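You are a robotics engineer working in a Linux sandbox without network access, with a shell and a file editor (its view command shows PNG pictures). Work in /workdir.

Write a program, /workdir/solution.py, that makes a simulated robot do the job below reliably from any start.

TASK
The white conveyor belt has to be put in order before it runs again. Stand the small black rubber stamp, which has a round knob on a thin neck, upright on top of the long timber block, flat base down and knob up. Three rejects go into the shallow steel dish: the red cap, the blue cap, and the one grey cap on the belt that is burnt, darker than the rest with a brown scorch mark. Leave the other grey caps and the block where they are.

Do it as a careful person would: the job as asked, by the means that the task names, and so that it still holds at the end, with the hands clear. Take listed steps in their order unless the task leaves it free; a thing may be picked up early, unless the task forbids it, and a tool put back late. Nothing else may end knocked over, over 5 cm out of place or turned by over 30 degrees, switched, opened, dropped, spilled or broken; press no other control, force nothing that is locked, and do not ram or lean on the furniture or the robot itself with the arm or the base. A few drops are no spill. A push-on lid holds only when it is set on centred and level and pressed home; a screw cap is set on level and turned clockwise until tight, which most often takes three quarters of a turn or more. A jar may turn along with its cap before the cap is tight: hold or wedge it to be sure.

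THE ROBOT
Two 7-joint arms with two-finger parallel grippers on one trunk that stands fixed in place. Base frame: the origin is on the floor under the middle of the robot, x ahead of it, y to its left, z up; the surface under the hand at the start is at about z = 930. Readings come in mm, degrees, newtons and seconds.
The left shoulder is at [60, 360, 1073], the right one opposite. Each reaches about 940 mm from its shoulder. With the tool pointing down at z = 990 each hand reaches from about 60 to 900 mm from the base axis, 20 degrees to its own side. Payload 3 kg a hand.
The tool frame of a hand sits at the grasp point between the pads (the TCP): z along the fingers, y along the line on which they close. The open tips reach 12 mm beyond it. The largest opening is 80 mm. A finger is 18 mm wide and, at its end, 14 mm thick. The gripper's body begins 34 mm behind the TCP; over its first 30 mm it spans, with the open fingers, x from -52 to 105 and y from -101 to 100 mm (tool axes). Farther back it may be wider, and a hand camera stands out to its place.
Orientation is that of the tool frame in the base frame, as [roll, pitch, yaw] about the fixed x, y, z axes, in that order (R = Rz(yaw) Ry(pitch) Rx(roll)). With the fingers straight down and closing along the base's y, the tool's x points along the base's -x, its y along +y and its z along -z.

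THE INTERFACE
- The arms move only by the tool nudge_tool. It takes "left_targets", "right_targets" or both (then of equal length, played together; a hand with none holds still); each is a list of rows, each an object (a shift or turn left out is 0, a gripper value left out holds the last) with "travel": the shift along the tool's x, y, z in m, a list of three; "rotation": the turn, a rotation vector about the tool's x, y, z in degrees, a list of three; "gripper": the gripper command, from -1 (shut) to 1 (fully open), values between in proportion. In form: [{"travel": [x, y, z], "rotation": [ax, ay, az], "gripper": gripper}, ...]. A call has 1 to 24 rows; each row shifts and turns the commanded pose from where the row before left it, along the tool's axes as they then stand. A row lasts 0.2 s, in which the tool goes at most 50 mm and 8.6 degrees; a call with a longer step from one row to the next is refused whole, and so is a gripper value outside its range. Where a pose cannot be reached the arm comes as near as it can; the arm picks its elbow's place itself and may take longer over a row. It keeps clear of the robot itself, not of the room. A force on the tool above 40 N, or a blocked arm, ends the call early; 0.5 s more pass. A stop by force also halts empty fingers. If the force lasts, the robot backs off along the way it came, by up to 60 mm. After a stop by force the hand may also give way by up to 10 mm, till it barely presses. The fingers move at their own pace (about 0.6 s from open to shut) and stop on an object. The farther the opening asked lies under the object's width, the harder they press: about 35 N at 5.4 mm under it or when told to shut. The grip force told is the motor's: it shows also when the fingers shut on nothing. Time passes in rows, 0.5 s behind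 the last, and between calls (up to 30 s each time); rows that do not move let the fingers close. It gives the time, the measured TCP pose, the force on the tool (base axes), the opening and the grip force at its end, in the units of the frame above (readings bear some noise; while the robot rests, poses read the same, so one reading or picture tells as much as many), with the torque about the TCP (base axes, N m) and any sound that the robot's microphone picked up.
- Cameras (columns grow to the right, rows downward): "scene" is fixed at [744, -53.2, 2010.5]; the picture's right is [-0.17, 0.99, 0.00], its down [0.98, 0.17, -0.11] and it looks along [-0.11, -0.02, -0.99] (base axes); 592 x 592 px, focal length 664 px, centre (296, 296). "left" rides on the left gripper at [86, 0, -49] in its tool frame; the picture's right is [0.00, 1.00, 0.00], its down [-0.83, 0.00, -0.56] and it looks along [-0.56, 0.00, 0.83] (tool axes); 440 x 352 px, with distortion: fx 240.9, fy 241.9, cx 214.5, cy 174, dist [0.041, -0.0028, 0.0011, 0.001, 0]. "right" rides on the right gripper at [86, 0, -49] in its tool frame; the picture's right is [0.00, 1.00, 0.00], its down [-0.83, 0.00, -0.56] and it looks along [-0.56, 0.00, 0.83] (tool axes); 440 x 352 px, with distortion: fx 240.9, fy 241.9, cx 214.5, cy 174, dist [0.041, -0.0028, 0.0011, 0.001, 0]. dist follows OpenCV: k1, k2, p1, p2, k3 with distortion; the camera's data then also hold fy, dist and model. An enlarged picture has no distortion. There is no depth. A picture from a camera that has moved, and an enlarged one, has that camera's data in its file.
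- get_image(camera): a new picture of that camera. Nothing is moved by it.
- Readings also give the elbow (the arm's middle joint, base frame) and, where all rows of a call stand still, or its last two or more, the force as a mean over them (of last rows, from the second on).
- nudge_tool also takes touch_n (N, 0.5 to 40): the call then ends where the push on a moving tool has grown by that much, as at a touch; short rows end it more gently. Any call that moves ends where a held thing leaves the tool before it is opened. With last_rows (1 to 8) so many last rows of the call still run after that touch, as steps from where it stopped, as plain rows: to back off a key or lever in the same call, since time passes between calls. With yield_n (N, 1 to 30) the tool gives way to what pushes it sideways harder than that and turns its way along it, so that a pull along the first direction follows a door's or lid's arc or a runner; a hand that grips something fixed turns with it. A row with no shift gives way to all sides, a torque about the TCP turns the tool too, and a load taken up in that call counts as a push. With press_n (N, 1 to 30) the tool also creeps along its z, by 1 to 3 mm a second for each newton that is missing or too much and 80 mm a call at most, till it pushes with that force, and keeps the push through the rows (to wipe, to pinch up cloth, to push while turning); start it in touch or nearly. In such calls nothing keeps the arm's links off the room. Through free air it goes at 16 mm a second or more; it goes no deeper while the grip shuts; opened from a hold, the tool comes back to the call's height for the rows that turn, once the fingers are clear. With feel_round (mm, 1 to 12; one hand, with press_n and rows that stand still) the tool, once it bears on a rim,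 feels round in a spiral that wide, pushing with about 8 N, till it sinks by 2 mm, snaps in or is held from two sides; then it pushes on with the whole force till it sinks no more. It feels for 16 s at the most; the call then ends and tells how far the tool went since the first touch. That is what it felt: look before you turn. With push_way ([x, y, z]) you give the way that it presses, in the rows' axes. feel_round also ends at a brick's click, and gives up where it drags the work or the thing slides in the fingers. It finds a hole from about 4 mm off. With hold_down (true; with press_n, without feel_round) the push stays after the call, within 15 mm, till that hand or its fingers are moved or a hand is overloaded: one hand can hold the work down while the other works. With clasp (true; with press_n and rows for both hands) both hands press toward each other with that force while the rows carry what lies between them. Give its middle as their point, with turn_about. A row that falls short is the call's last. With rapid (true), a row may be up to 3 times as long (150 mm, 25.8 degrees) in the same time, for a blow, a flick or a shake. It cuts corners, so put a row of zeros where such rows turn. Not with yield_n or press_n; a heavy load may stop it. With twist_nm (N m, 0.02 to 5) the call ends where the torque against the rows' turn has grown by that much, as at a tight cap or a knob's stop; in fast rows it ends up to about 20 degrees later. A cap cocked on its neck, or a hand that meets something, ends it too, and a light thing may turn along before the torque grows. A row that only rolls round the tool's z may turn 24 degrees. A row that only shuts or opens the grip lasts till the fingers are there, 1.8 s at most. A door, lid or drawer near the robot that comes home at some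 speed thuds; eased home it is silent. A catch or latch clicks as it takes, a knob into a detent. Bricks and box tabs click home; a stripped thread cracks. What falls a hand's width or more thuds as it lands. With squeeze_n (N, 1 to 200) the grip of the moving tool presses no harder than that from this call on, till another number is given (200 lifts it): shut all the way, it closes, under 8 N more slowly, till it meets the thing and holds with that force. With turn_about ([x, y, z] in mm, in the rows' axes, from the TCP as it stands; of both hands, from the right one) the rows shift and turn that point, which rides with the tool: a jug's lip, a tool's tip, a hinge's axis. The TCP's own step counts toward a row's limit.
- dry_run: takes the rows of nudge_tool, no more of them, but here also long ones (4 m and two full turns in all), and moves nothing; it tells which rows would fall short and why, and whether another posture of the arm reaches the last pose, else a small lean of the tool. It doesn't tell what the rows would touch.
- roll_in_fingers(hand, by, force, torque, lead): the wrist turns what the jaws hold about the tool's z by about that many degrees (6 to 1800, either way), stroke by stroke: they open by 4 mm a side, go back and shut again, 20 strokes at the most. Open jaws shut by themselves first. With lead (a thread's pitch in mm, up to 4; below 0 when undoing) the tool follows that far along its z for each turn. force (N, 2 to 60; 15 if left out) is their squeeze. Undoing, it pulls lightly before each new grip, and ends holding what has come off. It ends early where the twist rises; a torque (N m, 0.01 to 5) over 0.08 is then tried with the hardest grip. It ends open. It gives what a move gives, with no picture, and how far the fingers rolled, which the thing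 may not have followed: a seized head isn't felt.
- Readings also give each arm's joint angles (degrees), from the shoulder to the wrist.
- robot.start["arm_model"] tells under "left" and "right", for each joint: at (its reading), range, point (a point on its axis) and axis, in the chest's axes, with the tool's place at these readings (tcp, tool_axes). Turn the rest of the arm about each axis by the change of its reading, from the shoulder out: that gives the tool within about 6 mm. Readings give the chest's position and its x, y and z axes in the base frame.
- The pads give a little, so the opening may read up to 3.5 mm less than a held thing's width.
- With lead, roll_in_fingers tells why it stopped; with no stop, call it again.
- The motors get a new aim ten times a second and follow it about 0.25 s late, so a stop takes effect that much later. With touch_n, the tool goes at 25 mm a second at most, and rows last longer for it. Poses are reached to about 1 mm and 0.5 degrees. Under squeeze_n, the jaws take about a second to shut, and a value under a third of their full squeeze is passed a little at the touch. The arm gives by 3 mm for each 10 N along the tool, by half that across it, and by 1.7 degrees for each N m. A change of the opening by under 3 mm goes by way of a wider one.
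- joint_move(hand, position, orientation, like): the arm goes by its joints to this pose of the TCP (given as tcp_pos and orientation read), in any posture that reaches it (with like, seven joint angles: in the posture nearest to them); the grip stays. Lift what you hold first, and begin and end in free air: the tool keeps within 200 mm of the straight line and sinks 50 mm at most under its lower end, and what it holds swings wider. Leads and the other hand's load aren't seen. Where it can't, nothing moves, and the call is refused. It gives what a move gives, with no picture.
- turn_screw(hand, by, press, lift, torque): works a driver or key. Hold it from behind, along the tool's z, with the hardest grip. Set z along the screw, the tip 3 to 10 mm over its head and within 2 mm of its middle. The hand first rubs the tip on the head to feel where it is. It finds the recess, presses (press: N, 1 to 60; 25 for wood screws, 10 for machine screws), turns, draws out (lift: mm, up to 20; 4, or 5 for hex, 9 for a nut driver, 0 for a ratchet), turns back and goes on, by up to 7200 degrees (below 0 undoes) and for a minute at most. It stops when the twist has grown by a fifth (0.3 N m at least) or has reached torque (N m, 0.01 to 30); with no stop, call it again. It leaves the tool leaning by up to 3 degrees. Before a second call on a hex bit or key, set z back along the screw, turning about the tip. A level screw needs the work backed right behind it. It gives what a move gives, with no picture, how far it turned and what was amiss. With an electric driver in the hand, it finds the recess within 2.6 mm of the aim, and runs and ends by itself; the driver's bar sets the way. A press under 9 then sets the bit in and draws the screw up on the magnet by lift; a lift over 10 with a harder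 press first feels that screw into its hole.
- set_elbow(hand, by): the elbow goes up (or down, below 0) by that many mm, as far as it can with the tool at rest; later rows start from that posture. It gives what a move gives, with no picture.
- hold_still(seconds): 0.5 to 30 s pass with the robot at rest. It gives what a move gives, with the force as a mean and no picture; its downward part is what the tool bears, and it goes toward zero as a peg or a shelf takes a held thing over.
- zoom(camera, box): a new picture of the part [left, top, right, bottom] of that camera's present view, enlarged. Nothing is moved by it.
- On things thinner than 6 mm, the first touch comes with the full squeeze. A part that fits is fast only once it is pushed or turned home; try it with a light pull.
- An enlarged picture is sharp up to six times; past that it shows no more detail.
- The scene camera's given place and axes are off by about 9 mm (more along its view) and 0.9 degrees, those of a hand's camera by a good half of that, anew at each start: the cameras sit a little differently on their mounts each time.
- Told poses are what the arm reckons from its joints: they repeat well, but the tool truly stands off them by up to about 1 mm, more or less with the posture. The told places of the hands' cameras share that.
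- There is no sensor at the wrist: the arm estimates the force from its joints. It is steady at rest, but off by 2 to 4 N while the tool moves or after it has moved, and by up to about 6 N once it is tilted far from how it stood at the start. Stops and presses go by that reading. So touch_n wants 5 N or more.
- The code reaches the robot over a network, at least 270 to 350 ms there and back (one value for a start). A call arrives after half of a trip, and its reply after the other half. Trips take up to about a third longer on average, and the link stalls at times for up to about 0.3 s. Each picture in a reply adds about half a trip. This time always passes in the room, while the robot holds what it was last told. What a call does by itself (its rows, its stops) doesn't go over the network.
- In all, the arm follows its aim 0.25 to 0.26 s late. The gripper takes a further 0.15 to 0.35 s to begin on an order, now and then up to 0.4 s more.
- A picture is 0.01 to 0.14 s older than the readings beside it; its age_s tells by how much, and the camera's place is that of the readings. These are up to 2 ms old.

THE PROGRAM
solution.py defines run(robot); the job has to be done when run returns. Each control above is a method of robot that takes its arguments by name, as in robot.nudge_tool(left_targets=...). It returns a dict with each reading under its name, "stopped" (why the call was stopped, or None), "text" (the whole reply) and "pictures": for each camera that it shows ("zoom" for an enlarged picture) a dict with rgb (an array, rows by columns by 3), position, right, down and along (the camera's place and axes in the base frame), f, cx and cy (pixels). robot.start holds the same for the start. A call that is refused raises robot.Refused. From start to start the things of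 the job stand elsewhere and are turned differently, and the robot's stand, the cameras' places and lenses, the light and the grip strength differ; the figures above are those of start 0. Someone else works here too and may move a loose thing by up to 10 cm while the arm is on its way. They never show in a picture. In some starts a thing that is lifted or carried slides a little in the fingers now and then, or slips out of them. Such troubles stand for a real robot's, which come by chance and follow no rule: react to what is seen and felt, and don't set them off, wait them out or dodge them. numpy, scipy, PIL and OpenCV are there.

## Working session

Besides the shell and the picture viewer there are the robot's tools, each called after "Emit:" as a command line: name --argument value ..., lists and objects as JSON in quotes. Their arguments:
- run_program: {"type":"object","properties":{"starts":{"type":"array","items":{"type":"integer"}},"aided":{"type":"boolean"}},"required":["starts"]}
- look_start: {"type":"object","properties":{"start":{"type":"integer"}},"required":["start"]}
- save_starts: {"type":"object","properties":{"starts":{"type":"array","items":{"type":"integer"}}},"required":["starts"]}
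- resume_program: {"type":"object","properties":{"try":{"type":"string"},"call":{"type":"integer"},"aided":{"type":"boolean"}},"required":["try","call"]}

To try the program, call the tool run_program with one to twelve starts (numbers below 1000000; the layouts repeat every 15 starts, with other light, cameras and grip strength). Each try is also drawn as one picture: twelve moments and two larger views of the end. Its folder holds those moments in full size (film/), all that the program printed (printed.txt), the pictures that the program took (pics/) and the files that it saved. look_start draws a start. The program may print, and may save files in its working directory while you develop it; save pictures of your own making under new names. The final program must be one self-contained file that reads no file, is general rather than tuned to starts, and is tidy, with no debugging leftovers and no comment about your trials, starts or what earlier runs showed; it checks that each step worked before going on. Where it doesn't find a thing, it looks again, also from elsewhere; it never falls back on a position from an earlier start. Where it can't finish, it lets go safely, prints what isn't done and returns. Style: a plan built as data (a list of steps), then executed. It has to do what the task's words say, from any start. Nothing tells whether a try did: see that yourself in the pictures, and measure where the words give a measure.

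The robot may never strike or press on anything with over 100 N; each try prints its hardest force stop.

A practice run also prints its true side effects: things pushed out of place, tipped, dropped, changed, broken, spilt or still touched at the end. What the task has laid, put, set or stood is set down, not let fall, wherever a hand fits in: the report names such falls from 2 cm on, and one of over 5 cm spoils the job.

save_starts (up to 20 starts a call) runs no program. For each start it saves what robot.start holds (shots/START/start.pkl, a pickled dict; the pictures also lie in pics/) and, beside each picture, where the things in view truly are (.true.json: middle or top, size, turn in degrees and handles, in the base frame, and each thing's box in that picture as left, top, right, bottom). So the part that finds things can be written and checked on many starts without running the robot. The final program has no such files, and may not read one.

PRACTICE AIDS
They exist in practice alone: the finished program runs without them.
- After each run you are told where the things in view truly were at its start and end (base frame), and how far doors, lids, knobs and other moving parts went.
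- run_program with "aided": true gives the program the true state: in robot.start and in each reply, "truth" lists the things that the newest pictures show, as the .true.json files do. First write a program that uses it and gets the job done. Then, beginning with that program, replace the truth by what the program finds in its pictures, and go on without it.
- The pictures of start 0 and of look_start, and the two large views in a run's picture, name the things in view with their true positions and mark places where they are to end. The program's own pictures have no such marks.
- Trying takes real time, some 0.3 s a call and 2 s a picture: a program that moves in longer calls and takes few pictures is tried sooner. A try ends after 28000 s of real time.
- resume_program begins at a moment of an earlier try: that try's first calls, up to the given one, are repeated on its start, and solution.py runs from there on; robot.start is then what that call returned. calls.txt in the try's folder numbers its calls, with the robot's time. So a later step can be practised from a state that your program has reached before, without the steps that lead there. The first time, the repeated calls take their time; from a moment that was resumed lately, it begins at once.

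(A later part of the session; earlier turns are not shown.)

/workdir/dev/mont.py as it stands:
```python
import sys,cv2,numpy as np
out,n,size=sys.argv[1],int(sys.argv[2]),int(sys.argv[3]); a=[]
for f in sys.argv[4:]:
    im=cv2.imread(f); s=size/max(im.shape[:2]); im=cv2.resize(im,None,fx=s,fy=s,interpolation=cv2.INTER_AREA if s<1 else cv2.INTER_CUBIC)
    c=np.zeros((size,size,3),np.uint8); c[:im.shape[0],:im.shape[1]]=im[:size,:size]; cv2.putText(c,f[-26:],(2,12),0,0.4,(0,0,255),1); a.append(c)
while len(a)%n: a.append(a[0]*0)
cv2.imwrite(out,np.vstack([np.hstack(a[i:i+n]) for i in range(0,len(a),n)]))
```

```bash
cd /workdir; ls; ls dev; cat dev/p1_geometry.py
```

```text
dev
pics
runs
shots
solution.py
start0
__pycache__
mont.py
p1_geometry.py
p2_world.py
p3_vision.py
rake_study.py
rs2.py
study.py
util.py
vtest.py
"""Tidy the conveyor: stand the stamp on the block and put the three reject caps into the dish.

Lengths are in mm and poses are 4x4 matrices in the base frame, unless a name says otherwise.
"""
from dataclasses import dataclass
from itertools import product

import cv2
import numpy as np
from scipy.optimize import least_squares
from scipy.spatial.transform import Rotation

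HANDS = ("left", "right")
X, Y, Z = np.eye(3)

BELT_Z = 930.0
GUARD_HEIGHT = 135.0
BLOCK_SIZE = np.array([280.0, 70.0, 90.0])
CAP_RADIUS, CAP_HEIGHT = 20.0, 23.0
DISH_RADIUS, DISH_FLOOR_RADIUS, DISH_HEIGHT = 74.0, 62.0, 42.0
STAMP_BASE = np.array([62.0, 30.0, 20.0])
STAMP_PROFILE = ((20.0, 8.5), (36.0, 7.0), (58.0, 15.0), (70.5, 14.7), (78.0, 9.0))
KNOB_HEIGHT, KNOB_RADIUS = 63.0, 15.0
FULL_OPENING = 80.0


# ---------------------------------------------------------------- geometry

def unit(v):
    v = np.asarray(v, float)
    return v / np.linalg.norm(v, axis=-1, keepdims=True)


def shift(v):
    v = np.asarray(v, float)
    pose = np.tile(np.eye(4), v.shape[:-1] + (1, 1))
    pose[..., :3, 3] = v
    return pose


def turn(axis, degrees):
    vector = np.radians(np.asarray(degrees, float))[..., None] * unit(axis)
    pose = np.tile(np.eye(4), vector.shape[:-1] + (1, 1))
    matrices = Rotation.from_rotvec(vector.reshape(-1, 3)).as_matrix()
    pose[..., :3, :3] = matrices.reshape(vector.shape[:-1] + (3, 3))
    return pose


def apply(pose, points):
    """Points (n, 3) carried by one pose or by a stack of poses."""
    return points @ np.swapaxes(pose[..., :3, :3], -1, -2) + pose[..., None, :3, 3]


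def rotation_vector(matrix):
    return Rotation.from_matrix(matrix[..., :3, :3]).as_rotvec(degrees=True)


def bearing(v):
    return np.degrees(np.arctan2(v[..., 1], v[..., 0]))


def gap(a, b):
    """Distance and angle between two poses."""
    return np.linalg.norm(a[:3, 3] - b[:3, 3]), np.linalg.norm(rotation_vector(a[:3, :3].T @ b[:3, :3]))


def between(a, b, step_mm, step_degrees):
    """Poses on the straight way from a (left out) to b."""
    distance, angle = gap(a, b)
    count = max(1, int(np.ceil(max(distance / step_mm, angle / step_degrees))))
    share = np.arange(1, count + 1)[:, None] / count
    poses = shift(a[:3, 3] + share * (b[:3, 3] - a[:3, 3]))
    spin = rotation_vector(a[:3, :3].T @ b[:3, :3])
    poses[:, :3, :3] = a[:3, :3] @ Rotation.from_rotvec(share * spin, degrees=True).as_matrix()
    return poses


def grid(*values):
    """All combinations of the values, one array for each."""
    return [a.ravel() for a in np.meshgrid(*[np.asarray(v, float) for v in values], indexing="ij")]


def corners(low, high):
    return np.array(list(product(*zip(low, high))), float)


def box_skin(low, high, step):
    """Points spread over the faces of a box."""
    axes = [np.linspace(a, b, int(np.ceil((b - a) / step)) + 1) for a, b in zip(low, high)]
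    points = np.column_stack(grid(*axes))
    return points[(np.isclose(points, low) | np.isclose(points, high)).any(axis=1)]


def ring(radius, z, count=24):
    angle = np.arange(count) * 2 * np.pi / count
    return np.column_stack([radius * np.cos(angle), radius * np.sin(angle), np.full(count, z)])


def balls(points, radius=0.0):
    points = np.asarray(points, float)
    return np.column_stack([points, np.broadcast_to(radius, len(points))])


def carry(pose, spheres):
    """Spheres (n, 4) carried by one pose or by a stack of poses."""
    centres = apply(pose, spheres[:, :3])
    return np.concatenate([centres, np.broadcast_to(spheres[:, 3:], centres.shape[:-1] + (1,))], axis=-1)


def box_distance(points, low, high):
    over = np.maximum(np.asarray(low) - points, points - np.asarray(high))
    return np.linalg.norm(np.maximum(over, 0), axis=-1) + np.minimum(over.max(axis=-1), 0)


# ---------------------------------------------------------------- the robot's body

DOWN = turn(X, 180)
HAND_BOXES = (((-14, -98, -104), (14, 98, -40), 6.0),
              ((-50, -15, -78), (-20, 15, -45), 2.0),
              ((30, -3, -95), (70, 3, -78), 4.0),
              ((-22, -85, -142), (22, 92, -118), 8.0))
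HAND_BALLS = np.vstack([balls(box_skin(low, high, 15), radius) for low, high, radius in HAND_BOXES]
                       + [balls([[94, -4, -66], [94, 4, -66]], 19.0), balls(ring(38, -116, 12), 7.0),
                          balls([[0, 0, z] for z in (-150, -180, -210, -230)], 46.0)])


def finger_boxes(opening):
    half = opening / 2
    boxes = [((-9, half, -8), (9, half + 14, 12)), ((-10, half + 7, -21), (10, half + 21, -8)),
             ((-10, half + 12, -34), (10, half + 26, -21))]
    return boxes + [((x0, -y1, z0), (x1, -y0, z1)) for (x0, y0, z0), (x1, y1, z1) in boxes]


def finger_balls(opening):
    return balls(np.vstack([box_skin(low, high, 10) for low, high in finger_boxes(opening)]))


class Arm:
    """Kinematics of one arm, from the model that the robot tells."""

    def __init__(self, hand, start):
        model = start["arm_model"][hand]
        chest = shift(start["chest position"])
        chest[:3, :3] = np.array(start["chest axes"]).T
        self.side = 1.0 if hand == "left" else -1.0
        self.home = np.array(model["at"])
        self.low, self.high = np.array(model["range"]).T
        self.points = apply(chest, np.array(model["point"]))
        self.axes = unit(np.array(model["axis"]) @ chest[:3, :3].T)
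        tool = shift(model["tcp"])
        tool[:3, :3] = Rotation.from_matrix(np.array(model["tool_axes"]).T).as_matrix()
        self.tool = chest @ tool
        self.shoulder, wrist = self.points[1], self.points[5]
        self.span = np.linalg.norm(self.points[3] - self.shoulder) + np.linalg.norm(wrist - self.points[3])
        seen_from_tool = apply(np.linalg.inv(self.tool), wrist[None])[0]
        self.wrist_aside, self.wrist_behind = np.hypot(*seen_from_tool[:2]), -seen_from_tool[2]

    def forward(self, joints):
        """Tool poses, and the joints' points and axes, for a stack of joint angles."""
        frame = np.tile(np.eye(4), (len(joints), 1, 1))
        points, axes = [], []
        for point, axis, angle in zip(self.points, self.axes, (joints - self.home).T):
            points.append(frame[:, :3, :3] @ point + frame[:, :3, 3])
            axes.append(frame[:, :3, :3] @ axis)
            step = turn(axis, angle)
            step[:, :3, 3] = point - step[:, :3, :3] @ point
            frame = frame @ step
        return frame @ self.tool, np.stack(points, 1), np.stack(axes, 1)

    def slack(self, poses):
        """How much farther the arm could stretch than these tool poses ask."""
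        to_wrist = poses[..., :3, 3] - self.wrist_behind * poses[..., :3, 2] - self.shoulder
        along = (to_wrist * poses[..., :3, 2]).sum(-1)
        aside = np.sqrt(np.maximum((to_wrist ** 2).sum(-1) - along ** 2, 0))
        return self.span - np.hypot(along, aside - self.wrist_aside)

    def seed(self, poses):
        """An elbow-up posture that faces each pose, with the last joint turned its way."""
        away = poses[:, :3, 3] - self.shoulder
        joints = np.tile([0.0, 25, 0, 85, 0, 65, 0], (len(poses), 1))
        joints[:, 0] = bearing(away) * np.sign(self.axes[0, 2])
        tools, _, axes = self.forward(joints)
        wanted = poses[:, :3, 0] + np.cross(np.cross(poses[:, :3, 2], tools[:, :3, 2]), poses[:, :3, 0])
        spin = np.degrees(np.arctan2((np.cross(tools[:, :3, 0], wanted) * axes[:, 6]).sum(1),
                                     (tools[:, :3, 0] * wanted).sum(1)))
        middle = (self.low[6] + self.high[6]) / 2
        joints[:, 6] = (spin - middle + 180) % 360 - 180 + middle
        return joints

    def solve(self, poses, joints=None, rounds=40):
        """Joint angles for a stack of poses, and which of them are reached."""
        joints = self.seed(poses) if joints is None else np.array(np.broadcast_to(joints, (len(poses), 7)))
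        lever = 200.0
        for _ in range(rounds):
            tools, points, axes = self.forward(joints)
            spin = rotation_vector(poses[:, :3, :3] @ np.swapaxes(tools[:, :3, :3], 1, 2))
            error = np.hstack([poses[:, :3, 3] - tools[:, :3, 3], lever * np.radians(spin)])
            size = np.linalg.norm(error, axis=1)
            if size.max() < 0.05:
                break
            rows = np.concatenate([np.cross(axes, tools[:, None, :3, 3] - points), lever * axes], axis=2)
            damping = (4.0 + 12.0 * size)[:, None, None] * np.eye(6)
            step = rows @ np.linalg.solve(np.swapaxes(rows, 1, 2) @ rows + damping, error[..., None])
            joints = np.clip(joints + np.clip(np.degrees(step[..., 0]), -20, 20), self.low + 2, self.high - 2)
        return joints, size < 0.5

    def freedom(self, joints):
        """Degrees left before the first joint meets its stop."""
        return np.minimum(joints - self.low, self.high - joints).min(axis=-1)

    def link_balls(self, joints):
        """Spheres that cover the arm from the shoulder to the wrist."""
        _, points, axes = self.forward(joints)
        shoulder, upper, elbow, wrist = points[:, 1], points[:, 2], points[:, 3], points[:, 5]
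        along = axes[:, 4] * np.sign(((wrist - elbow) * axes[:, 4]).sum(1, keepdims=True))
        parts = [(shoulder + (upper - shoulder) * share, 66) for share in (0.0, 0.25, 0.5, 0.75, 1.0)]
        parts += [(elbow + axes[:, 3] * aside, 66) for aside in (-45, 45)]
        parts += [(wrist - along * back, 60) for back in (260, 320, 380)]
        parts += [(wrist - along * back + axes[:, 5] * aside, 52)
                  for back in (0, 65, 130, 195) for aside in (-60, 0, 60)]
        return np.stack([balls(centres, radius) for centres, radius in parts], axis=1)
```

```bash
cd /workdir; cat dev/p2_world.py; cat dev/p3_vision.py
```

```text
from p1_geometry import *


# ---------------------------------------------------------------- the things on the belt

def bevelled(low, high, bevel):
    return np.vstack([corners(np.add(low, bevel * (1 - axis)), np.subtract(high, bevel * (1 - axis)))
                      for axis in np.eye(3)])


BLOCK_BOX = (BLOCK_SIZE * [-0.5, -0.5, 0], BLOCK_SIZE * [0.5, 0.5, 1])
BASE_BOX = (STAMP_BASE * [-0.5, -0.5, 0], STAMP_BASE * [0.5, 0.5, 1])
STAMP_RINGS = [ring(radius, z, 16) for z, radius in STAMP_PROFILE]
DISH_POINTS = np.vstack([ring(DISH_RADIUS, DISH_HEIGHT, 48), ring(DISH_FLOOR_RADIUS, 0, 48)])

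# Each shape is a list of convex parts, given by their corner points.
SHAPES = {
    "block": [bevelled(*BLOCK_BOX, 1.5)],
    "stamp": [bevelled(BASE_BOX[0] + 4 * Z, BASE_BOX[1], 2.0), corners((-29, -13, 0), (29, 13, 4)),
              np.vstack(STAMP_RINGS[:2]), np.vstack(STAMP_RINGS[1:])],
    "cap": [np.vstack([ring(19.1, -5.0), ring(19.1, -3.0)]), np.vstack([ring(14.5, -3.0), ring(13.0, 11.0)])],
    "dish": [DISH_POINTS],
}

# The ways in which a shape can rest on a level surface.
RESTS = {
    "block": {"flat": np.eye(4)},
    "stamp": {"lying": shift([0, 39, 15]) @ turn(X, 90),
              "standing": np.eye(4),
              "propped": shift([-39, 0, 31]) @ turn(Y, 106)},
    "cap": {"flat": shift(11.3 * Z)},
    "dish": {"flat": np.eye(4)},
}


def stamp_distance(points):
    heights, radii = np.array(STAMP_PROFILE).T
    aside = np.hypot(points[..., 0], points[..., 1]) - np.interp(points[..., 2], heights, radii)
    section = np.stack([aside, points[..., 2]], axis=-1)
    return np.minimum(box_distance(points, *BASE_BOX), box_distance(section, (-99, heights[0]), (0, heights[-1])))


def cap_distance(points):
    section = np.stack([np.hypot(points[..., 0], points[..., 1]), points[..., 2]], axis=-1)
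    return np.minimum(box_distance(section, (-99, -12), (CAP_RADIUS, 3)), box_distance(section, (-99, 0), (17, 15)))


def dish_distance(points):
    section = np.stack([np.hypot(points[..., 0], points[..., 1]) - DISH_FLOOR_RADIUS, points[..., 2]], axis=-1)
    wall = np.array([DISH_RADIUS - DISH_FLOOR_RADIUS, DISH_HEIGHT])
    share = np.clip(section @ wall / (wall @ wall), 0, 1)
    return np.linalg.norm(section - share[..., None] * wall, axis=-1) - 2


DISTANCES = {"block": lambda points: box_distance(points, *BLOCK_BOX), "stamp": stamp_distance,
             "cap": cap_distance, "dish": dish_distance}
SPREAD = {"block": 175.0, "stamp": 85.0, "cap": 30.0, "dish": 90.0}
REJECTS = ("red cap", "blue cap", "burnt cap")


def shape_of(name):
    return name.split()[-1]


@dataclass
class Thing:
    shape: str
    pose: np.ndarray
    rest: str = "flat"
    quality: float = 0.0
    outline: np.ndarray = None

    @property
    def place(self):
        return self.pose[:3, 3]

    def distance(self, points):
        return DISTANCES[self.shape]((points - self.place) @ self.pose[:3, :3])


class World:
    """What is known of the belt and of the things on it."""

    def __init__(self):
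        self.things = {}
        self.greys = []
        self.level = BELT_Z
        self.low, self.high = np.array([300.0, -900.0]), np.array([1400.0, 600.0])

    def on_belt(self, place, margin=0.0):
        return np.all((place[..., :2] > self.low + margin) & (place[..., :2] < self.high - margin), axis=-1)

    def in_dish(self, place):
        dish = self.things.get("dish")
        return dish is not None and np.linalg.norm((place - dish.place)[:2]) < DISH_FLOOR_RADIUS

    def clearance(self, spheres, skip=(), floor_slack=0.0):
        """The least gap between each set of spheres (..., n, 4) and all that stands about.

        Whatever lies beyond the belt's edges counts as a guard of full height. The gap to the belt
        itself is told as floor_slack wider than it is.
        """
        points, radii = spheres[..., :3], spheres[..., 3]
        height = points[..., 2] - self.level
        inside = np.minimum(points[..., :2] - self.low, self.high - points[..., :2]).min(axis=-1)
        least = np.minimum(height + floor_slack, np.maximum(inside, height - GUARD_HEIGHT)) - radii
        named = [thing for name, thing in self.things.items() if name not in skip]
        low = height - radii < 240
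        for thing in named + self.greys:
            near = low.copy()
            near[low] = np.abs(points[low][:, :2] - thing.place[:2]).max(axis=1) < SPREAD[thing.shape] + 40 + radii[low]
            least[near] = np.minimum(least[near], thing.distance(points[near]) - radii[near])
        return least.min(axis=-1)
from p2_world import *


# ---------------------------------------------------------------- seeing

MOUNT_DOUBT = {"scene": np.array([9, 9, 14, 0.9, 0.9, 0.9]), "left": np.array([5, 5, 5, 0.5, 0.5, 0.5]),
               "right": np.array([5, 5, 5, 0.5, 0.5, 0.5])}
BLOB_AREAS = {"block": (4000, 90000), "stamp": (900, 9000), "cap": (450, 3600)}


def sample(image, pixels):
    pixels = pixels.astype(np.float32)
    return cv2.remap(image, pixels[..., 0], pixels[..., 1], cv2.INTER_LINEAR)


def grown(mask, pixels):
    size = 2 * max(1, int(round(pixels))) + 1
    return cv2.dilate(mask.astype(np.uint8), cv2.getStructuringElement(cv2.MORPH_ELLIPSE, (size, size))) > 0


def hull_distance(corner_points, points):
    """Signed distance of plane points from the convex hull of the corner points."""
    hull = corner_points[cv2.convexHull(corner_points.astype(np.float32), returnPoints=False)[:, 0]]
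    edges = np.roll(hull, -1, axis=0) - hull
    normals = np.column_stack([edges[:, 1], -edges[:, 0]]) / (np.linalg.norm(edges, axis=1, keepdims=True) + 1e-12)
    return (points @ normals.T - (hull * normals).sum(1)).max(axis=1)


class View:
    """One picture, free of distortion and balanced to the belt's white, with its camera."""

    def __init__(self, camera, picture, mount, level, robot_balls, finger_parts):
        self.camera, self.level = camera, level
        self.robot_balls, self.finger_parts = robot_balls, finger_parts
        self.told = shift(picture["position"])
        axes = np.column_stack([picture["right"], picture["down"], picture["along"]])
        self.told[:3, :3] = Rotation.from_matrix(axes).as_matrix()
        self.focal = np.array([picture["f"], picture.get("fy", picture["f"])], float)
        self.centre = np.array([picture["cx"], picture["cy"]]) - 0.5
        self.rgb = np.asarray(picture["rgb"], np.float32)
        self.framed = np.ones(self.rgb.shape[:2], np.float32)
        if picture.get("dist") is not None:
            lens = np.array([[self.focal[0], 0, self.centre[0]], [0, self.focal[1], self.centre[1]], [0, 0, 1]])
            self.rgb, self.framed = (cv2.undistort(image, lens, np.array(picture["dist"], float))
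                                     for image in (self.rgb, self.framed))
        self.framed[[0, -1]] = self.framed[:, [0, -1]] = 0
        self.set_mount(mount)
        self.mask_robot()
        self.balance()

    def set_mount(self, mount):
        error = shift(mount[:3])
        error[:3, :3] = Rotation.from_rotvec(mount[3:], degrees=True).as_matrix()
        self.pose = self.told @ error
        self.eye = self.pose[:3, 3]

    def local(self, points):
        return (points - self.eye) @ self.pose[:3, :3]

    def project(self, points):
        local = self.local(points)
        return local[..., :2] / np.maximum(local[..., 2:], 5.0) * self.focal + self.centre

    def scale(self, point):
        """Pixels for each mm at this point."""
        return self.focal[0] / max(self.local(point)[2], 20.0)

    def ground(self, pixels, z):
        """Where the pixels' rays meet the level z."""
        flat = (np.asarray(pixels, float) - self.centre) / self.focal
        rays = np.concatenate([flat, np.ones(flat.shape[:-1] + (1,))], axis=-1) @ self.pose[:3, :3].T
        return self.eye + rays * (z - self.eye[2]) / np.minimum(rays[..., 2:], -1e-3)

    def paint(self, parts):
        mask = np.zeros(self.framed.shape, np.uint8)
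        for part in parts:
            pixels = np.clip(self.project(part), -5000, 5000)
            cv2.fillConvexPoly(mask, cv2.convexHull(np.round(pixels * 8).astype(np.int32)), 1, shift=3)
        return mask > 0

    def silhouette(self, thing):
        return self.paint([apply(thing.pose, part) for part in SHAPES[thing.shape]])

    def mask_robot(self):
        covered = (self.paint(self.finger_parts) | (self.framed < 0.99)).astype(np.uint8)
        local = self.local(self.robot_balls[:, :3])
        ahead = local[:, 2] > self.robot_balls[:, 3] + 40
        radii = (self.robot_balls[ahead, 3] + 10) * self.focal[0] / local[ahead, 2]
        for pixel, radius in zip(self.project(self.robot_balls[ahead, :3]), radii):
            if np.abs(pixel).max() < 20000:
                cv2.circle(covered, (int(pixel[0]), int(pixel[1])), int(radius), 1, -1)
        self.free = covered == 0

    def balance(self):
        rows, columns = np.nonzero(self.free[::3, ::3])
        pixels = np.column_stack([columns, rows]) * 3
        places = self.ground(pixels, self.level)
        ahead = (np.abs(places[:, 0] - 820) < 330) & (np.abs(places[:, 1] + 80) < 480)
        colours = self.rgb[::3, ::3][rows, columns]
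        colours = colours[ahead] if ahead.sum() > 300 else colours
        pale = colours[colours.min(axis=1) >= np.percentile(colours.min(axis=1), 60)] if len(colours) else [[255] * 3]
        self.colour = cv2.GaussianBlur(self.rgb, (0, 0), 0.6) / np.maximum(np.median(pale, axis=0), 20).astype(np.float32)

    def cue(self, name):
        """The pixels that may belong to a kind of thing, and a map that rises across its edge."""
        red, green, blue = np.moveaxis(self.colour, 2, 0)
        light, chroma = self.colour.mean(axis=2), np.ptp(self.colour, axis=2)
        reddish = (red - np.maximum(green, blue)) / (red + 0.15)
        if name == "red cap":
            return reddish > 0.33, red - green
        if name == "blue cap":
            return (blue - red) / (blue + 0.15) > 0.3, blue - red
        if name == "block":
            warm = (red - blue) / (red + blue + 0.1)
            return (warm > 0.15) & (warm < 0.6) & (reddish < 0.3), red - blue
        if name == "stamp":
            return (self.colour.max(axis=2) < 0.36) & (chroma < 0.1), -self.colour.max(axis=2)
        return (light < 0.6) & (chroma < 0.16), -light

    def behind(self, points, block):
        """Which of the points the block hides."""
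        if block is None:
            return np.zeros(len(points), bool)
        way = points[:, None] + unit(self.eye - points)[:, None] * np.arange(8, 300, 5)[:, None]
        return block.distance(way).min(axis=1) < 2

    def sees(self, points, block=None):
        """Which of the points lie in plain view."""
        free = sample(self.free.astype(np.float32), self.project(points)[None])[0] > 0.99
        return free & (self.local(points)[:, 2] > 20) & ~self.behind(points, block)

    def blobs(self, name, z):
        """Patches of the right colour and size, each with its place at the level z."""
        mask = self.cue(name)[0] & self.free
        mask = cv2.morphologyEx(mask.astype(np.uint8), cv2.MORPH_CLOSE, np.ones((3, 3), np.uint8))
        least, most = BLOB_AREAS[shape_of(name)]
        for contour in cv2.findContours(mask, cv2.RETR_EXTERNAL, cv2.CHAIN_APPROX_NONE)[0]:
            if len(contour) < 14:
                continue
            blob = cv2.drawContours(np.zeros_like(mask), [contour], 0, 1, -1) > 0
            middle = np.argwhere(blob).mean(axis=0)[::-1]
            place = self.ground(middle, z)
            facing = unit(self.local(place))[2]
            if least < blob.sum() * facing / self.scale(place) ** 2 < most:
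                yield blob, contour[:, 0].astype(float), middle

    def outline(self, name, blob, contour, z, block):
        """The blob's true edge points as rays, without those where something covers it."""
        contour = contour[np.linspace(0, len(contour) - 1, min(len(contour), 120)).astype(int)]
        soft = cv2.GaussianBlur(blob.astype(np.float32), (0, 0), 1.5)
        outward = -np.column_stack([sample(cv2.Sobel(soft, -1, *way), contour[None])[0] for way in ((1, 0), (0, 1))])
        outward /= np.linalg.norm(outward, axis=1, keepdims=True) + 1e-6
        steps = np.linspace(-2.0, 3.5, 12)
        line = contour[:, None] + outward[:, None] * steps[:, None]
        fall = np.maximum(-np.diff(sample(self.cue(name)[1], line), axis=1), 0) ** 3 + 1e-12
        edge = contour + outward * (fall @ (steps[1:] + steps[:-1]) / 2 / fall.sum(axis=1))[:, None]
        return (edge[self.sees(self.ground(line[:, -1], z), block)] - self.centre) / self.focal

    def misfit(self, shape, pose, outline):
        """How far the edge points lie outside the shape's silhouette, in mm."""
        parts = [self.local(apply(pose, part)) for part in SHAPES[shape]]
        flat = [part[:, :2] / np.maximum(part[:, 2:], 5.0) for part in parts]
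        return np.min([hull_distance(part, outline) for part in flat], axis=0) * parts[0][:, 2].mean()

    def fit(self, shape, outline, pose_of, guesses, rounds=25):
        """The pose, among those that pose_of makes from numbers, whose silhouette suits the outline."""
        def errors(numbers):
            return self.misfit(shape, pose_of(numbers), outline)

        guesses = sorted(guesses, key=lambda numbers: np.abs(errors(numbers)).mean())[:3]
        rough = [least_squares(errors, guess, loss="soft_l1", f_scale=3, max_nfev=rounds) for guess in guesses]
        best = min(rough, key=lambda result: result.cost)
        return pose_of(least_squares(errors, best.x, loss="cauchy", max_nfev=rounds).x)

    def rate(self, thing, blob, block):
        """How well a fitted thing explains a blob, from 0 to 1."""
        shown = self.sees(apply(thing.pose, np.vstack(SHAPES[thing.shape])), block).mean()
        model = self.silhouette(thing) & self.free
        margin = 2 * self.scale(thing.place)
        filled = (model & grown(blob, margin)).sum() / max(model.sum(), 1)
        spilt = (blob & ~grown(model, margin)).sum() / blob.sum()
        limit = max(1.5, 0.8 / self.scale(thing.place))
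        snug = (np.abs(self.misfit(thing.shape, thing.pose, thing.outline)) < limit).mean()
        return filled * (1 - spilt) * (0.5 + 0.5 * snug) * min(1.0, 0.3 + shown)

    def find(self, name, world):
        """All things of this kind that the picture shows on the belt, the likeliest first."""
        shape, block = shape_of(name), world.things.get("block")
        cover = None if name == "block" else block
        tall = {"block": 60.0, "stamp": 18.0, "cap": 11.0}[shape]
        found = []
        for blob, contour, middle in self.blobs(name, world.level + tall):
            levels = [world.level]
            if cover is not None and block.distance(self.ground(middle, world.level + BLOCK_SIZE[2] + tall)) < 50:
                levels.append(world.level + BLOCK_SIZE[2])
            fits = []
            for level, (rest, resting) in product(levels, RESTS[shape].items()):
                place = self.ground(middle, level + tall + 12 * (rest == "standing"))
                if not world.on_belt(place, -20) or np.linalg.norm(place - self.eye) > 1500:
                    continue
                outline = self.outline(name, blob, contour, level + tall, cover)
                if len(outline) < 12:
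                    continue
                turns = [[]] if shape == "cap" else [[angle] for angle in range(0, 360 if shape == "stamp" else 180, 20)]
                pose = self.fit(shape, outline, lambda v: shift([v[0], v[1], level]) @ turn(Z, sum(v[2:])) @ resting,
                                [np.r_[place[:2], angle] for angle in turns])
                thing = Thing(shape, pose, rest, outline=outline)
                foot = apply(pose @ np.linalg.inv(resting), np.array([[0, 0, 1.0]]))[0]
                if cover is None or (block.distance(foot) < 3) == (level > world.level):
                    thing.quality = self.rate(thing, blob, cover)
                    fits.append(thing)
            if fits:
                found.append(max(fits, key=lambda thing: thing.quality))
        return sorted((thing for thing in found if thing.quality > 0.5), key=lambda thing: -thing.quality)

    def from_above(self, image, low, high, z, step):
        """The image as if seen from straight above at the level z; rows run along x, columns along y."""
        xs, ys = np.arange(low[0], high[0], step), np.arange(low[1], high[1], step)
        points = np.column_stack(grid(xs, ys, [z])).reshape(len(xs), len(ys), 3)
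        pixels = self.project(points)
        seen = (sample(self.free.astype(np.float32), pixels) > 0.99) & (self.local(points)[..., 2] > 20)
        return sample(image, pixels), seen

    def find_dish(self, world):
        """The dish, known by the circle of its rim."""
        step = 2.0
        low = world.low - 60
        light, seen = self.from_above(self.colour.mean(axis=2), low, world.high, world.level + DISH_HEIGHT - 1, step)
        light = cv2.GaussianBlur(light, (0, 0), 0.8)
        slope = cv2.Sobel(light, -1, 0, 1) + 1j * cv2.Sobel(light, -1, 1, 0)
        edges = slope ** 2 / (np.abs(slope) ** 2 + 0.15 ** 2) * ~grown(~seen, 2)
        offsets = np.arange(-45, 46) * step
        spot = offsets[:, None] + 1j * offsets[None] + 1e-9
        circle = np.exp(-0.5 * ((np.abs(spot) - DISH_RADIUS) / 1.5) ** 2)
        kernel = circle / circle.sum() * (spot / np.abs(spot)) ** 2
        score = sum(cv2.filter2D(part(edges).astype(np.float32), -1, part(kernel).astype(np.float32))
                    for part in (np.real, np.imag))
        peak = np.array(np.unravel_index(score[3:-3, 3:-3].argmax(), score[3:-3, 3:-3].shape)) + 3
        patch = score[peak[0] - 3:peak[0] + 4, peak[1] - 3:peak[1] + 4]
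        weight = np.maximum(patch - 0.8 * patch.max(), 0) + 1e-9
        place = low + step * (peak + np.array([weight.sum(axis=1), weight.sum(axis=0)]) @ np.arange(-3, 4) / weight.sum())
        dish = Thing("dish", shift([*place, world.level]), quality=float(patch.max()))
        return [dish] if dish.quality > 0.5 and world.on_belt(dish.place, 30) else []

    def scorch(self, cap):
        """The brown area on a cap, in square mm."""
        red, green, blue = np.moveaxis(self.colour, 2, 0)
        brown = (red - green > 0.035 + 0.12 * red) & (red - blue > 0.05 + 0.2 * red) & (red < 0.6) & (green > 0.4 * red)
        return (brown & self.silhouette(cap) & self.free).sum() / self.scale(cap.place) ** 2


def calibrate(sightings, things, mounts, level):
    """Fit the cameras' mounts, the belt's level and the things' places to all sightings at once."""
    names, cameras = sorted(things), sorted(mounts)
    doubt = np.concatenate([MOUNT_DOUBT[camera] for camera in cameras] + [[2.0]] + [[60.0, 60.0, 20.0]] * len(names))
    first = 6 * len(cameras)

    def unpack(numbers):
        values = numbers * doubt
        moves = values[first + 1:].reshape(-1, 3)
        poses = {name: shift(things[name].place + [dx, dy, values[first]]) @ turn(Z, angle)
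                 @ shift(-things[name].place) @ things[name].pose for name, (dx, dy, angle) in zip(names, moves)}
        return dict(zip(cameras, values[:first].reshape(-1, 6))), poses, level + values[first]

    def errors(numbers, softness):
        fitted, poses, _ = unpack(numbers)
        parts = [numbers]
        for view, name, thing in sightings:
            view.set_mount(fitted[view.camera])
            off = view.misfit(thing.shape, poses[name], thing.outline)
            weight = np.sqrt((24 if name == "block" else 8) / len(off))
            parts.append(weight * np.sign(off) * softness * np.sqrt(np.log1p((off / softness) ** 2)))
        return np.concatenate(parts)

    numbers = np.r_[np.concatenate([mounts[camera] for camera in cameras]), np.zeros(len(doubt) - first)] / doubt
    for softness in (12.0, 3.0, 1.0):
        numbers = least_squares(errors, numbers, args=(softness,), max_nfev=8).x
    errors(numbers, 1.0)
    return unpack(numbers)


def belt_edges(views, world, step=3.0):
    """The belt's extent: walking out from the things, where the plain white ends."""
    low, high = np.array([200.0, -1000.0]), np.array([1500.0, 800.0])
    things = list(world.things.values()) + world.greys
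    white = seen = 0.0
    for view in views:
        plain = (view.colour.mean(axis=2) > 0.62) & (np.ptp(view.colour, axis=2) < 0.12)
        bare = ~grown(np.any([view.silhouette(thing) for thing in things], axis=0), 6)
        maps, visible = view.from_above(np.dstack([plain & bare, bare]).astype(np.float32), low, high, world.level, step)
        white, seen = white + maps[..., 0] * visible, seen + maps[..., 1] * visible
    start = ((np.mean([thing.place[:2] for thing in things], axis=0) - low) / step).astype(int)
    edges = np.empty((2, 2))
    for axis, half in ((0, 160), (1, 90)):
        band = np.arange(max(start[1 - axis] - half, 0), min(start[1 - axis] + half, seen.shape[1 - axis]))
        count = seen.take(band, 1 - axis).sum(axis=1 - axis)
        share = white.take(band, 1 - axis).sum(axis=1 - axis) / np.maximum(count, 1)
        ends = np.flatnonzero((share < 0.25) & (count > 25))
        before, after = ends[ends < start[axis]], ends[ends > start[axis]]
        edges[:, axis] = before.max(initial=0), after.min(initial=len(share))
    return low + step * edges[0], low + step * edges[1]
```

```bash
cd /workdir; cat solution.py; cat dev/vtest.py; cat dev/study.py; cat dev/rake_study.py
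```

```text
import sys; sys.path.insert(0,'/workdir/dev')
from study import *
CAM=shift([86,0,-49]); CAM[:3,:3]=np.array([[0,1,0],[-.8272,0,-.562],[-.562,0,.8272]]).T
def run(robot):
    s=robot.start; arms={h:Arm(h,s) for h in HANDS}; data=[]
    def go(h,T):
        q,ok=arms[h].solve(T[None])
        try: return robot.joint_move(hand=h,position=T[:3,3].tolist(),orientation=Rotation.from_matrix(T[:3,:3]).as_euler('xyz',degrees=True).tolist(),like=q[0].tolist())
        except robot.Refused as e: print('refused',h,ok,np.round(q[0]),e)
    def view(h,eye,tgt,half):
        al=unit(np.subtract(tgt,eye)); rt=unit(np.cross(Z,al)); C=shift(eye); C[:3,:3]=np.column_stack([rt,np.cross(al,rt),al])
        T=C@np.linalg.inv(CAM); q,ok=arms[h].solve(T[None]); B=np.vstack([carry(T,HAND_BALLS),arms[h].link_balls(q)[0]]); low=(B[:,2]-B[:,3]).min(); print(T[:3,3].round(),ok,low)
        if low<985 or not ok[0]: return
        go(h,shift([0,0,120])@T); r=go(h,T)
        g=robot.zoom(camera=h,box=[214-half,174-half,214+half,174+half]); data.append((h,g['pictures']['zoom'],{k:v for k,v in r.items() if k!='pictures'}))
        go(h,shift([0,0,120])@T)
    # start 5: red (612,-87), dish (598,-373), burnt (817,-283), blue (573,50)
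    view('left',[640,230,1040],[573,50,941],30)
    view('left',[620,260,1075],[573,50,941],30)
    go('left',shift([330,540,1320])@turn(Y,180))
    view('right',[650,-170,1060],[817,-283,941],30)
    view('right',[600,-620,1070],[598,-373,951],80)
    pickle.dump((s,data),open('side.pkl','wb'))
from study import *
from p3_vision import *
import glob
def mkview(cam,pic,r,arms,mounts,level):
    B=[];F=[]
    for h in HANDS:
        T=tcp(r,h); w=r[h+'_width']
        if h==cam: F=[apply(T,corners(np.subtract(lo,4),np.add(hi,4))) for lo,hi in finger_boxes(w)]
        else: B+=[arms[h].link_balls(np.array([r[h+'_joint angles']]))[0],carry(T,HAND_BALLS),carry(T,finger_balls(w))]
    return View(cam,pic,mounts[cam],level,np.vstack(B),F)
def true_things(i):
    t=truth(i); caps=[x for x in t if x['name']=='moulded cap' and x['tilt']==0]
    g=lambda n:[x for x in t if x['name']==n][0]
    return {'block':g('tall timber block'),'stamp':g('rubber stamp'),'dish':g('steel parts dish'),'burnt cap':g('burnt cap'),'red cap':caps[0],'blue cap':caps[1]}
def centre(th): return apply(th.pose,np.array([[0,0,39. if th.shape=='stamp' else 0]]))[0]
def err(th,t):
    e=centre(th)[:2]-t['centre'][:2]; s='%.1f,%.1f'%tuple(e)
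    if th.shape in('block','stamp'): s+=' y%.1f'%((bearing(th.pose[:3,0])-t['yaw']+90)%180-90)
    if th.shape=='stamp' and th.rest!='lying': s+=' '+th.rest
    return s+' q%.2f'%th.quality
def draw(v,things,fn):
    im=np.clip(v.rgb[:,:,::-1],0,255).astype(np.uint8).copy(); im[~v.free]=im[~v.free]//2+np.array([0,0,90],np.uint8)
    im=cv2.resize(im,None,fx=2,fy=2,interpolation=cv2.INTER_CUBIC)
    for th in things:
        for part in SHAPES[th.shape]:
            px=(v.project(apply(th.pose,part))+0.25)*2; cv2.polylines(im,[cv2.convexHull(np.round(px*8).astype(np.int32))],True,(0,200,0),1,shift=3)
    cv2.imwrite(fn,im)
def survey(i,verbose=False):
    s,data=pickle.load(open(sorted(glob.glob(f'/workdir/runs/*_start{i}/survey.pkl'))[-1],'rb')); arms={h:Arm(h,s) for h in HANDS}
    mounts={c:np.zeros(6) for c in MOUNT_DOUBT}; W=World(); t0=time.time()
    views=[mkview(c,p,r,arms,mounts,930) for c,p,r,_ in data]; TT=true_things(i); S=[]
    for name in ('block','stamp','red cap','blue cap'):
        f=[(v,x[0]) for v in views for x in [v.find(name,W)] if x]
        if verbose: print(name,[(v.camera[0],err(t,TT[name])) for v,t in f])
        best=max(f,key=lambda a:sum(b.quality for _,b in f if np.linalg.norm(b.place-a[1].place)<20)+a[1].quality)[1]; W.things[name]=best
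        S+=[(v,name,t) for v,t in f if np.linalg.norm(t.place-best.place)<(70 if v.camera=='scene' else 30)]
    t1=time.time(); mounts,poses,W.level=calibrate(S,W.things,mounts,930); t2=time.time()
    for n in poses: W.things[n].pose=poses[n]
    for v in views: v.set_mount(mounts[v.camera]); v.level=W.level
    D=[(v,x[0]) for v in views for x in [v.find_dish(W)] if x]
    W.things['dish']=max(D,key=lambda a:a[1].quality)[1]
    W.low,W.high=belt_edges(views,W)
    print('   dish',[(v.camera[0],err(t,TT['dish'])) for v,t in D])
    G=[(v,g) for v in views for g in v.find('grey cap',W)]
    b=np.array(TT['burnt cap']['centre'])
    print('   burnt',[(v.camera[0],err(g,TT['burnt cap']),round(v.scorch(g))) for v,g in G if np.linalg.norm(g.place-b)<20])
    print('   other scorch',sorted([(round(v.scorch(g)),*(g.place-b)[:2].round().tolist()) for v,g in G if np.linalg.norm(g.place-b)>=20])[::-1][:5])
    print(i,'level %.1f'%W.level,len(S),{n:err(t,TT[n]) for n,t in W.things.items()},'belt',W.low-TT['burnt cap']['centre'][:2],W.high-TT['burnt cap']['centre'][:2],'t %.1f %.1f'%(t1-t0,t2-t1))
    return views,W,TT,mounts
if __name__=='__main__':
    for i in map(int,sys.argv[1:]): 
        views,W,TT,mounts=survey(i,len(sys.argv)<3)
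        pickle.dump((views,W,TT,mounts),open(f'/tmp/cal{i}.pkl','wb'))
import sys; sys.path.insert(0,'/workdir/dev')
import pickle,json,time
from p1_geometry import *
def start(i): return pickle.load(open(f'/workdir/shots/{i}/start.pkl','rb'))
def truth(i): return json.load(open(f'/workdir/shots/{i}/pics/000_scene.true.json'))['things']
def tcp(r,h):
    T=shift(r[h+'_tcp_pos']); T[:3,:3]=Rotation.from_euler('xyz',r[h+'_orientation'],degrees=True).as_matrix(); return T
if __name__=='__main__':
    s=start(0)
    for h in HANDS:
        a=Arm(h,s); print(a.span,a.wrist_aside,a.wrist_behind)
        for i in (1,2,3):
            r=start(i); T=a.forward(np.array([r[h+'_joint angles']]))[0][0]; print(gap(T,tcp(r,h)))
        rng=np.random.default_rng(0); n=1000
        P=shift(np.c_[rng.uniform(450,950,n),a.side*rng.uniform(-50,450,n),rng.uniform(940,1200,n)])@turn(Z,rng.uniform(-60,60,n))@turn(Y,-rng.uniform(-20,80,n))@DOWN@turn(Z,rng.uniform(0,360,n))
        t=time.time(); q,ok=a.solve(P); sl=a.slack(P); print(time.time()-t, ok[sl>5].mean(), ok[(sl>1)&(sl<10)].mean(), ok[sl<-1].mean())
        bad=(~ok)&(sl>5); print(np.round(q[bad][:8]))
from study import *
from scipy.optimize import differential_evolution
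def things(i):
    t={th['name']:th for th in truth(i)[::-1]}
    B=t['tall timber block']; S=t['rubber stamp']
    Tb=shift([*B['centre'][:2],930])@turn(Z,B['yaw'])
    a=unit(np.array(S['handles'][0])-S['centre']); a=unit(np.cross(Z,turn(Z,S['yaw'])[:3,0]))*np.sign(a@np.cross(Z,turn(Z,S['yaw'])[:3,0]))
    Ts=np.eye(4); Ts[:3,2]=a; Ts[:3,1]=Z; Ts[:3,0]=np.cross(Z,a); Ts[:3,3]=np.array(S['centre'])-39*a
    return Tb,Ts
def stamp_dist(p):
    d=box_distance(p,(-31,-15,0),(31,15,20)); h,r=np.array(STAMP_PROFILE).T
    rad=np.hypot(p[...,0],p[...,1])-np.interp(p[...,2],h,r); ax=np.maximum(20-p[...,2],p[...,2]-78)
    return np.minimum(d,np.hypot(np.maximum(rad,0),np.maximum(ax,0))+np.minimum(np.maximum(rad,ax),0))
dish=np.vstack([ring(74,42,72),ring(68.5,21,72),ring(63,0,72),ring(45,0,36),ring(25,0,18)])
def grip(side,delta=4):
    w=unit([11,0,42]); z=np.array([-w[2],0,w[0]]); G=np.eye(4); G[:3,1]=side*w; G[:3,2]=z; G[:3,0]=np.cross(side*w,z); G[:3,3]=np.array([68.5,0,21])-delta*z
    return G
if __name__=='__main__':
  for i in (1,5,10):
    arm=Arm('left',start(i)); Tb,Ts=things(i); a=Ts[:3,2]; b=Tb[:3,0]*np.sign(Tb[0,0]*(Tb[:3,0]@(Tb[:3,3]-arm.shoulder))*Tb[0,0]) if False else Tb[:3,0]*np.sign(Tb[:3,0]@(Tb[:3,3]-arm.shoulder))
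    H=np.vstack([HAND_BALLS,finger_balls(43)])
    for side in (1,-1):
      for need in ('base+knob','knob'):
        Gi=np.linalg.inv(grip(side)); D=apply(Gi,dish); c0=apply(Gi,np.array([[0,0,21.]]))[0]
        def poses(v):
            T=turn(Z,bearing(a)+v[0])@turn(Y,-(90-v[1]))@turn(Y,180)@turn(Z,180)@turn(Z,v[2]+180)
            c=Ts[:3,3]+np.outer(v[3],a)+np.outer(v[4],b)+np.outer(v[5],Z)
            T[:,:3,3]=c-T[:,:3,:3]@c0; return T
        def parts(v):
            T=poses(v); P=apply(T,D); Hh=carry(T,H); Bi=np.linalg.inv(Tb)
            cb=box_distance(apply(Bi,P.reshape(-1,3)),(-140,-35,0),(140,35,90)).reshape(len(T),-1).min(1)
            ch=(box_distance(apply(Bi,Hh[...,:3].reshape(-1,3)),(-140,-35,0),(140,35,90)).reshape(len(T),-1)-H[:,3]).min(1)
            L=apply(np.linalg.inv(Ts),P.reshape(-1,3)).reshape(len(T),-1,3)
            cs=stamp_dist(L).min(1); cz=P[...,2].min(1)-930
            low=lambda lo,hi: np.where((L[...,2]>lo)&(L[...,2]<hi),P[...,2],1100).min(1)
            return arm.slack(T),cb,ch,cs,cz,low(4,20),low(55,72)
        def f(v):
            v=v if v.ndim==2 else v[:,None]
            sl,cb,ch,cs,cz,lb,lk=parts(v)
            pen=sum(np.maximum(m-c,0) for m,c in ((4,cb),(4,ch),(4,cs),(3,cz)))+np.maximum(lk-947,0)+(np.maximum(lb-953,0) if need!='knob' else 0)
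            return -sl+5*pen
        r=differential_evolution(f,[(-50,70),(5,70),(-90,90),(20,110),(25,100),(20,100)],vectorized=True,updating='deferred',popsize=12,maxiter=150,seed=1,polish=False)
        print(i,side,need,np.round(r.x),'slack,block,hand,stamp,belt,lowbase,lowknob',np.round([p[0] for p in parts(r.x[:,None])]), 'camera z',np.round(poses(r.x[:,None])[0,2,0],2),flush=True)
```

```bash
cd /workdir; ls runs; ls runs/007_start0; ls shots/0 shots/0/pics; cat shots/0/pics/000_scene.true.json | head -c 3500; python3 dev/mont.py /tmp/lay.png 5 380 $(for i in $(seq 0 14); do echo shots/$i/pics/000_scene.png; done)
```

```text
002_start10
004_start13
005_start0
006_start4
007_start0
007_start1
007_start2
007_start3
007_start4
007_start5
007_start6
007_start7
008_start5
009_start5
calls.txt
film
film.png
pics
printed.txt
solution.py
survey.pkl
shots/0:
pics
start.pkl

shots/0/pics:
000_left.json
000_left.png
000_left.true.json
000_right.json
000_right.png
000_right.true.json
000_scene.json
000_scene.png
000_scene.true.json
{"time_s": 0.0, "things": [{"name": "rubber stamp", "centre": [769.0, 129.0, 945.0], "size": [62.0, 30.0, 78.0], "yaw": -171.0, "tilt": 90, "foot_top_z": [930.0, 960.0], "handles": [[765.0, 152.0, 945.0]], "box": [381, 385, 433, 426]}, {"name": "tall timber block", "centre": [785.0, 34.0, 975.0], "size": [280.0, 70.0, 90.0], "yaw": -171.0, "tilt": 0, "foot_top_z": [930.0, 1020.0], "box": [322, 311, 374, 507]}, {"name": "moulded cap", "centre": [697.0, -118.0, 941.0], "size": [39.0, 41.0, 22.0], "yaw": 37.0, "tilt": 0, "foot_top_z": [930.0, 953.0], "box": [247, 320, 271, 345]}, {"name": "steel parts dish", "centre": [472.0, -367.0, 951.0], "size": [150.0, 146.0, 42.0], "yaw": 146.0, "tilt": 0, "foot_top_z": [930.0, 972.0], "box": [79, 118, 175, 210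]}, {"name": "moulded cap", "centre": [548.0, 214.0, 941.0], "size": [39.0, 41.0, 22.0], "yaw": -95.0, "tilt": 0, "foot_top_z": [930.0, 953.0], "box": [468, 264, 492, 288]}, {"name": "burnt cap", "centre": [717.0, -283.0, 942.0], "size": [39.0, 41.0, 22.0], "yaw": 150.0, "tilt": 23, "foot_top_z": [924.0, 959.0], "box": [141, 316, 166, 340]}, {"name": "moulded cap", "centre": [713.0, -377.0, 942.0], "size": [39.0, 41.0, 22.0], "yaw": 170.0, "tilt": 23, "foot_top_z": [924.0, 959.0], "box": [83, 304, 109, 327]}]}
```

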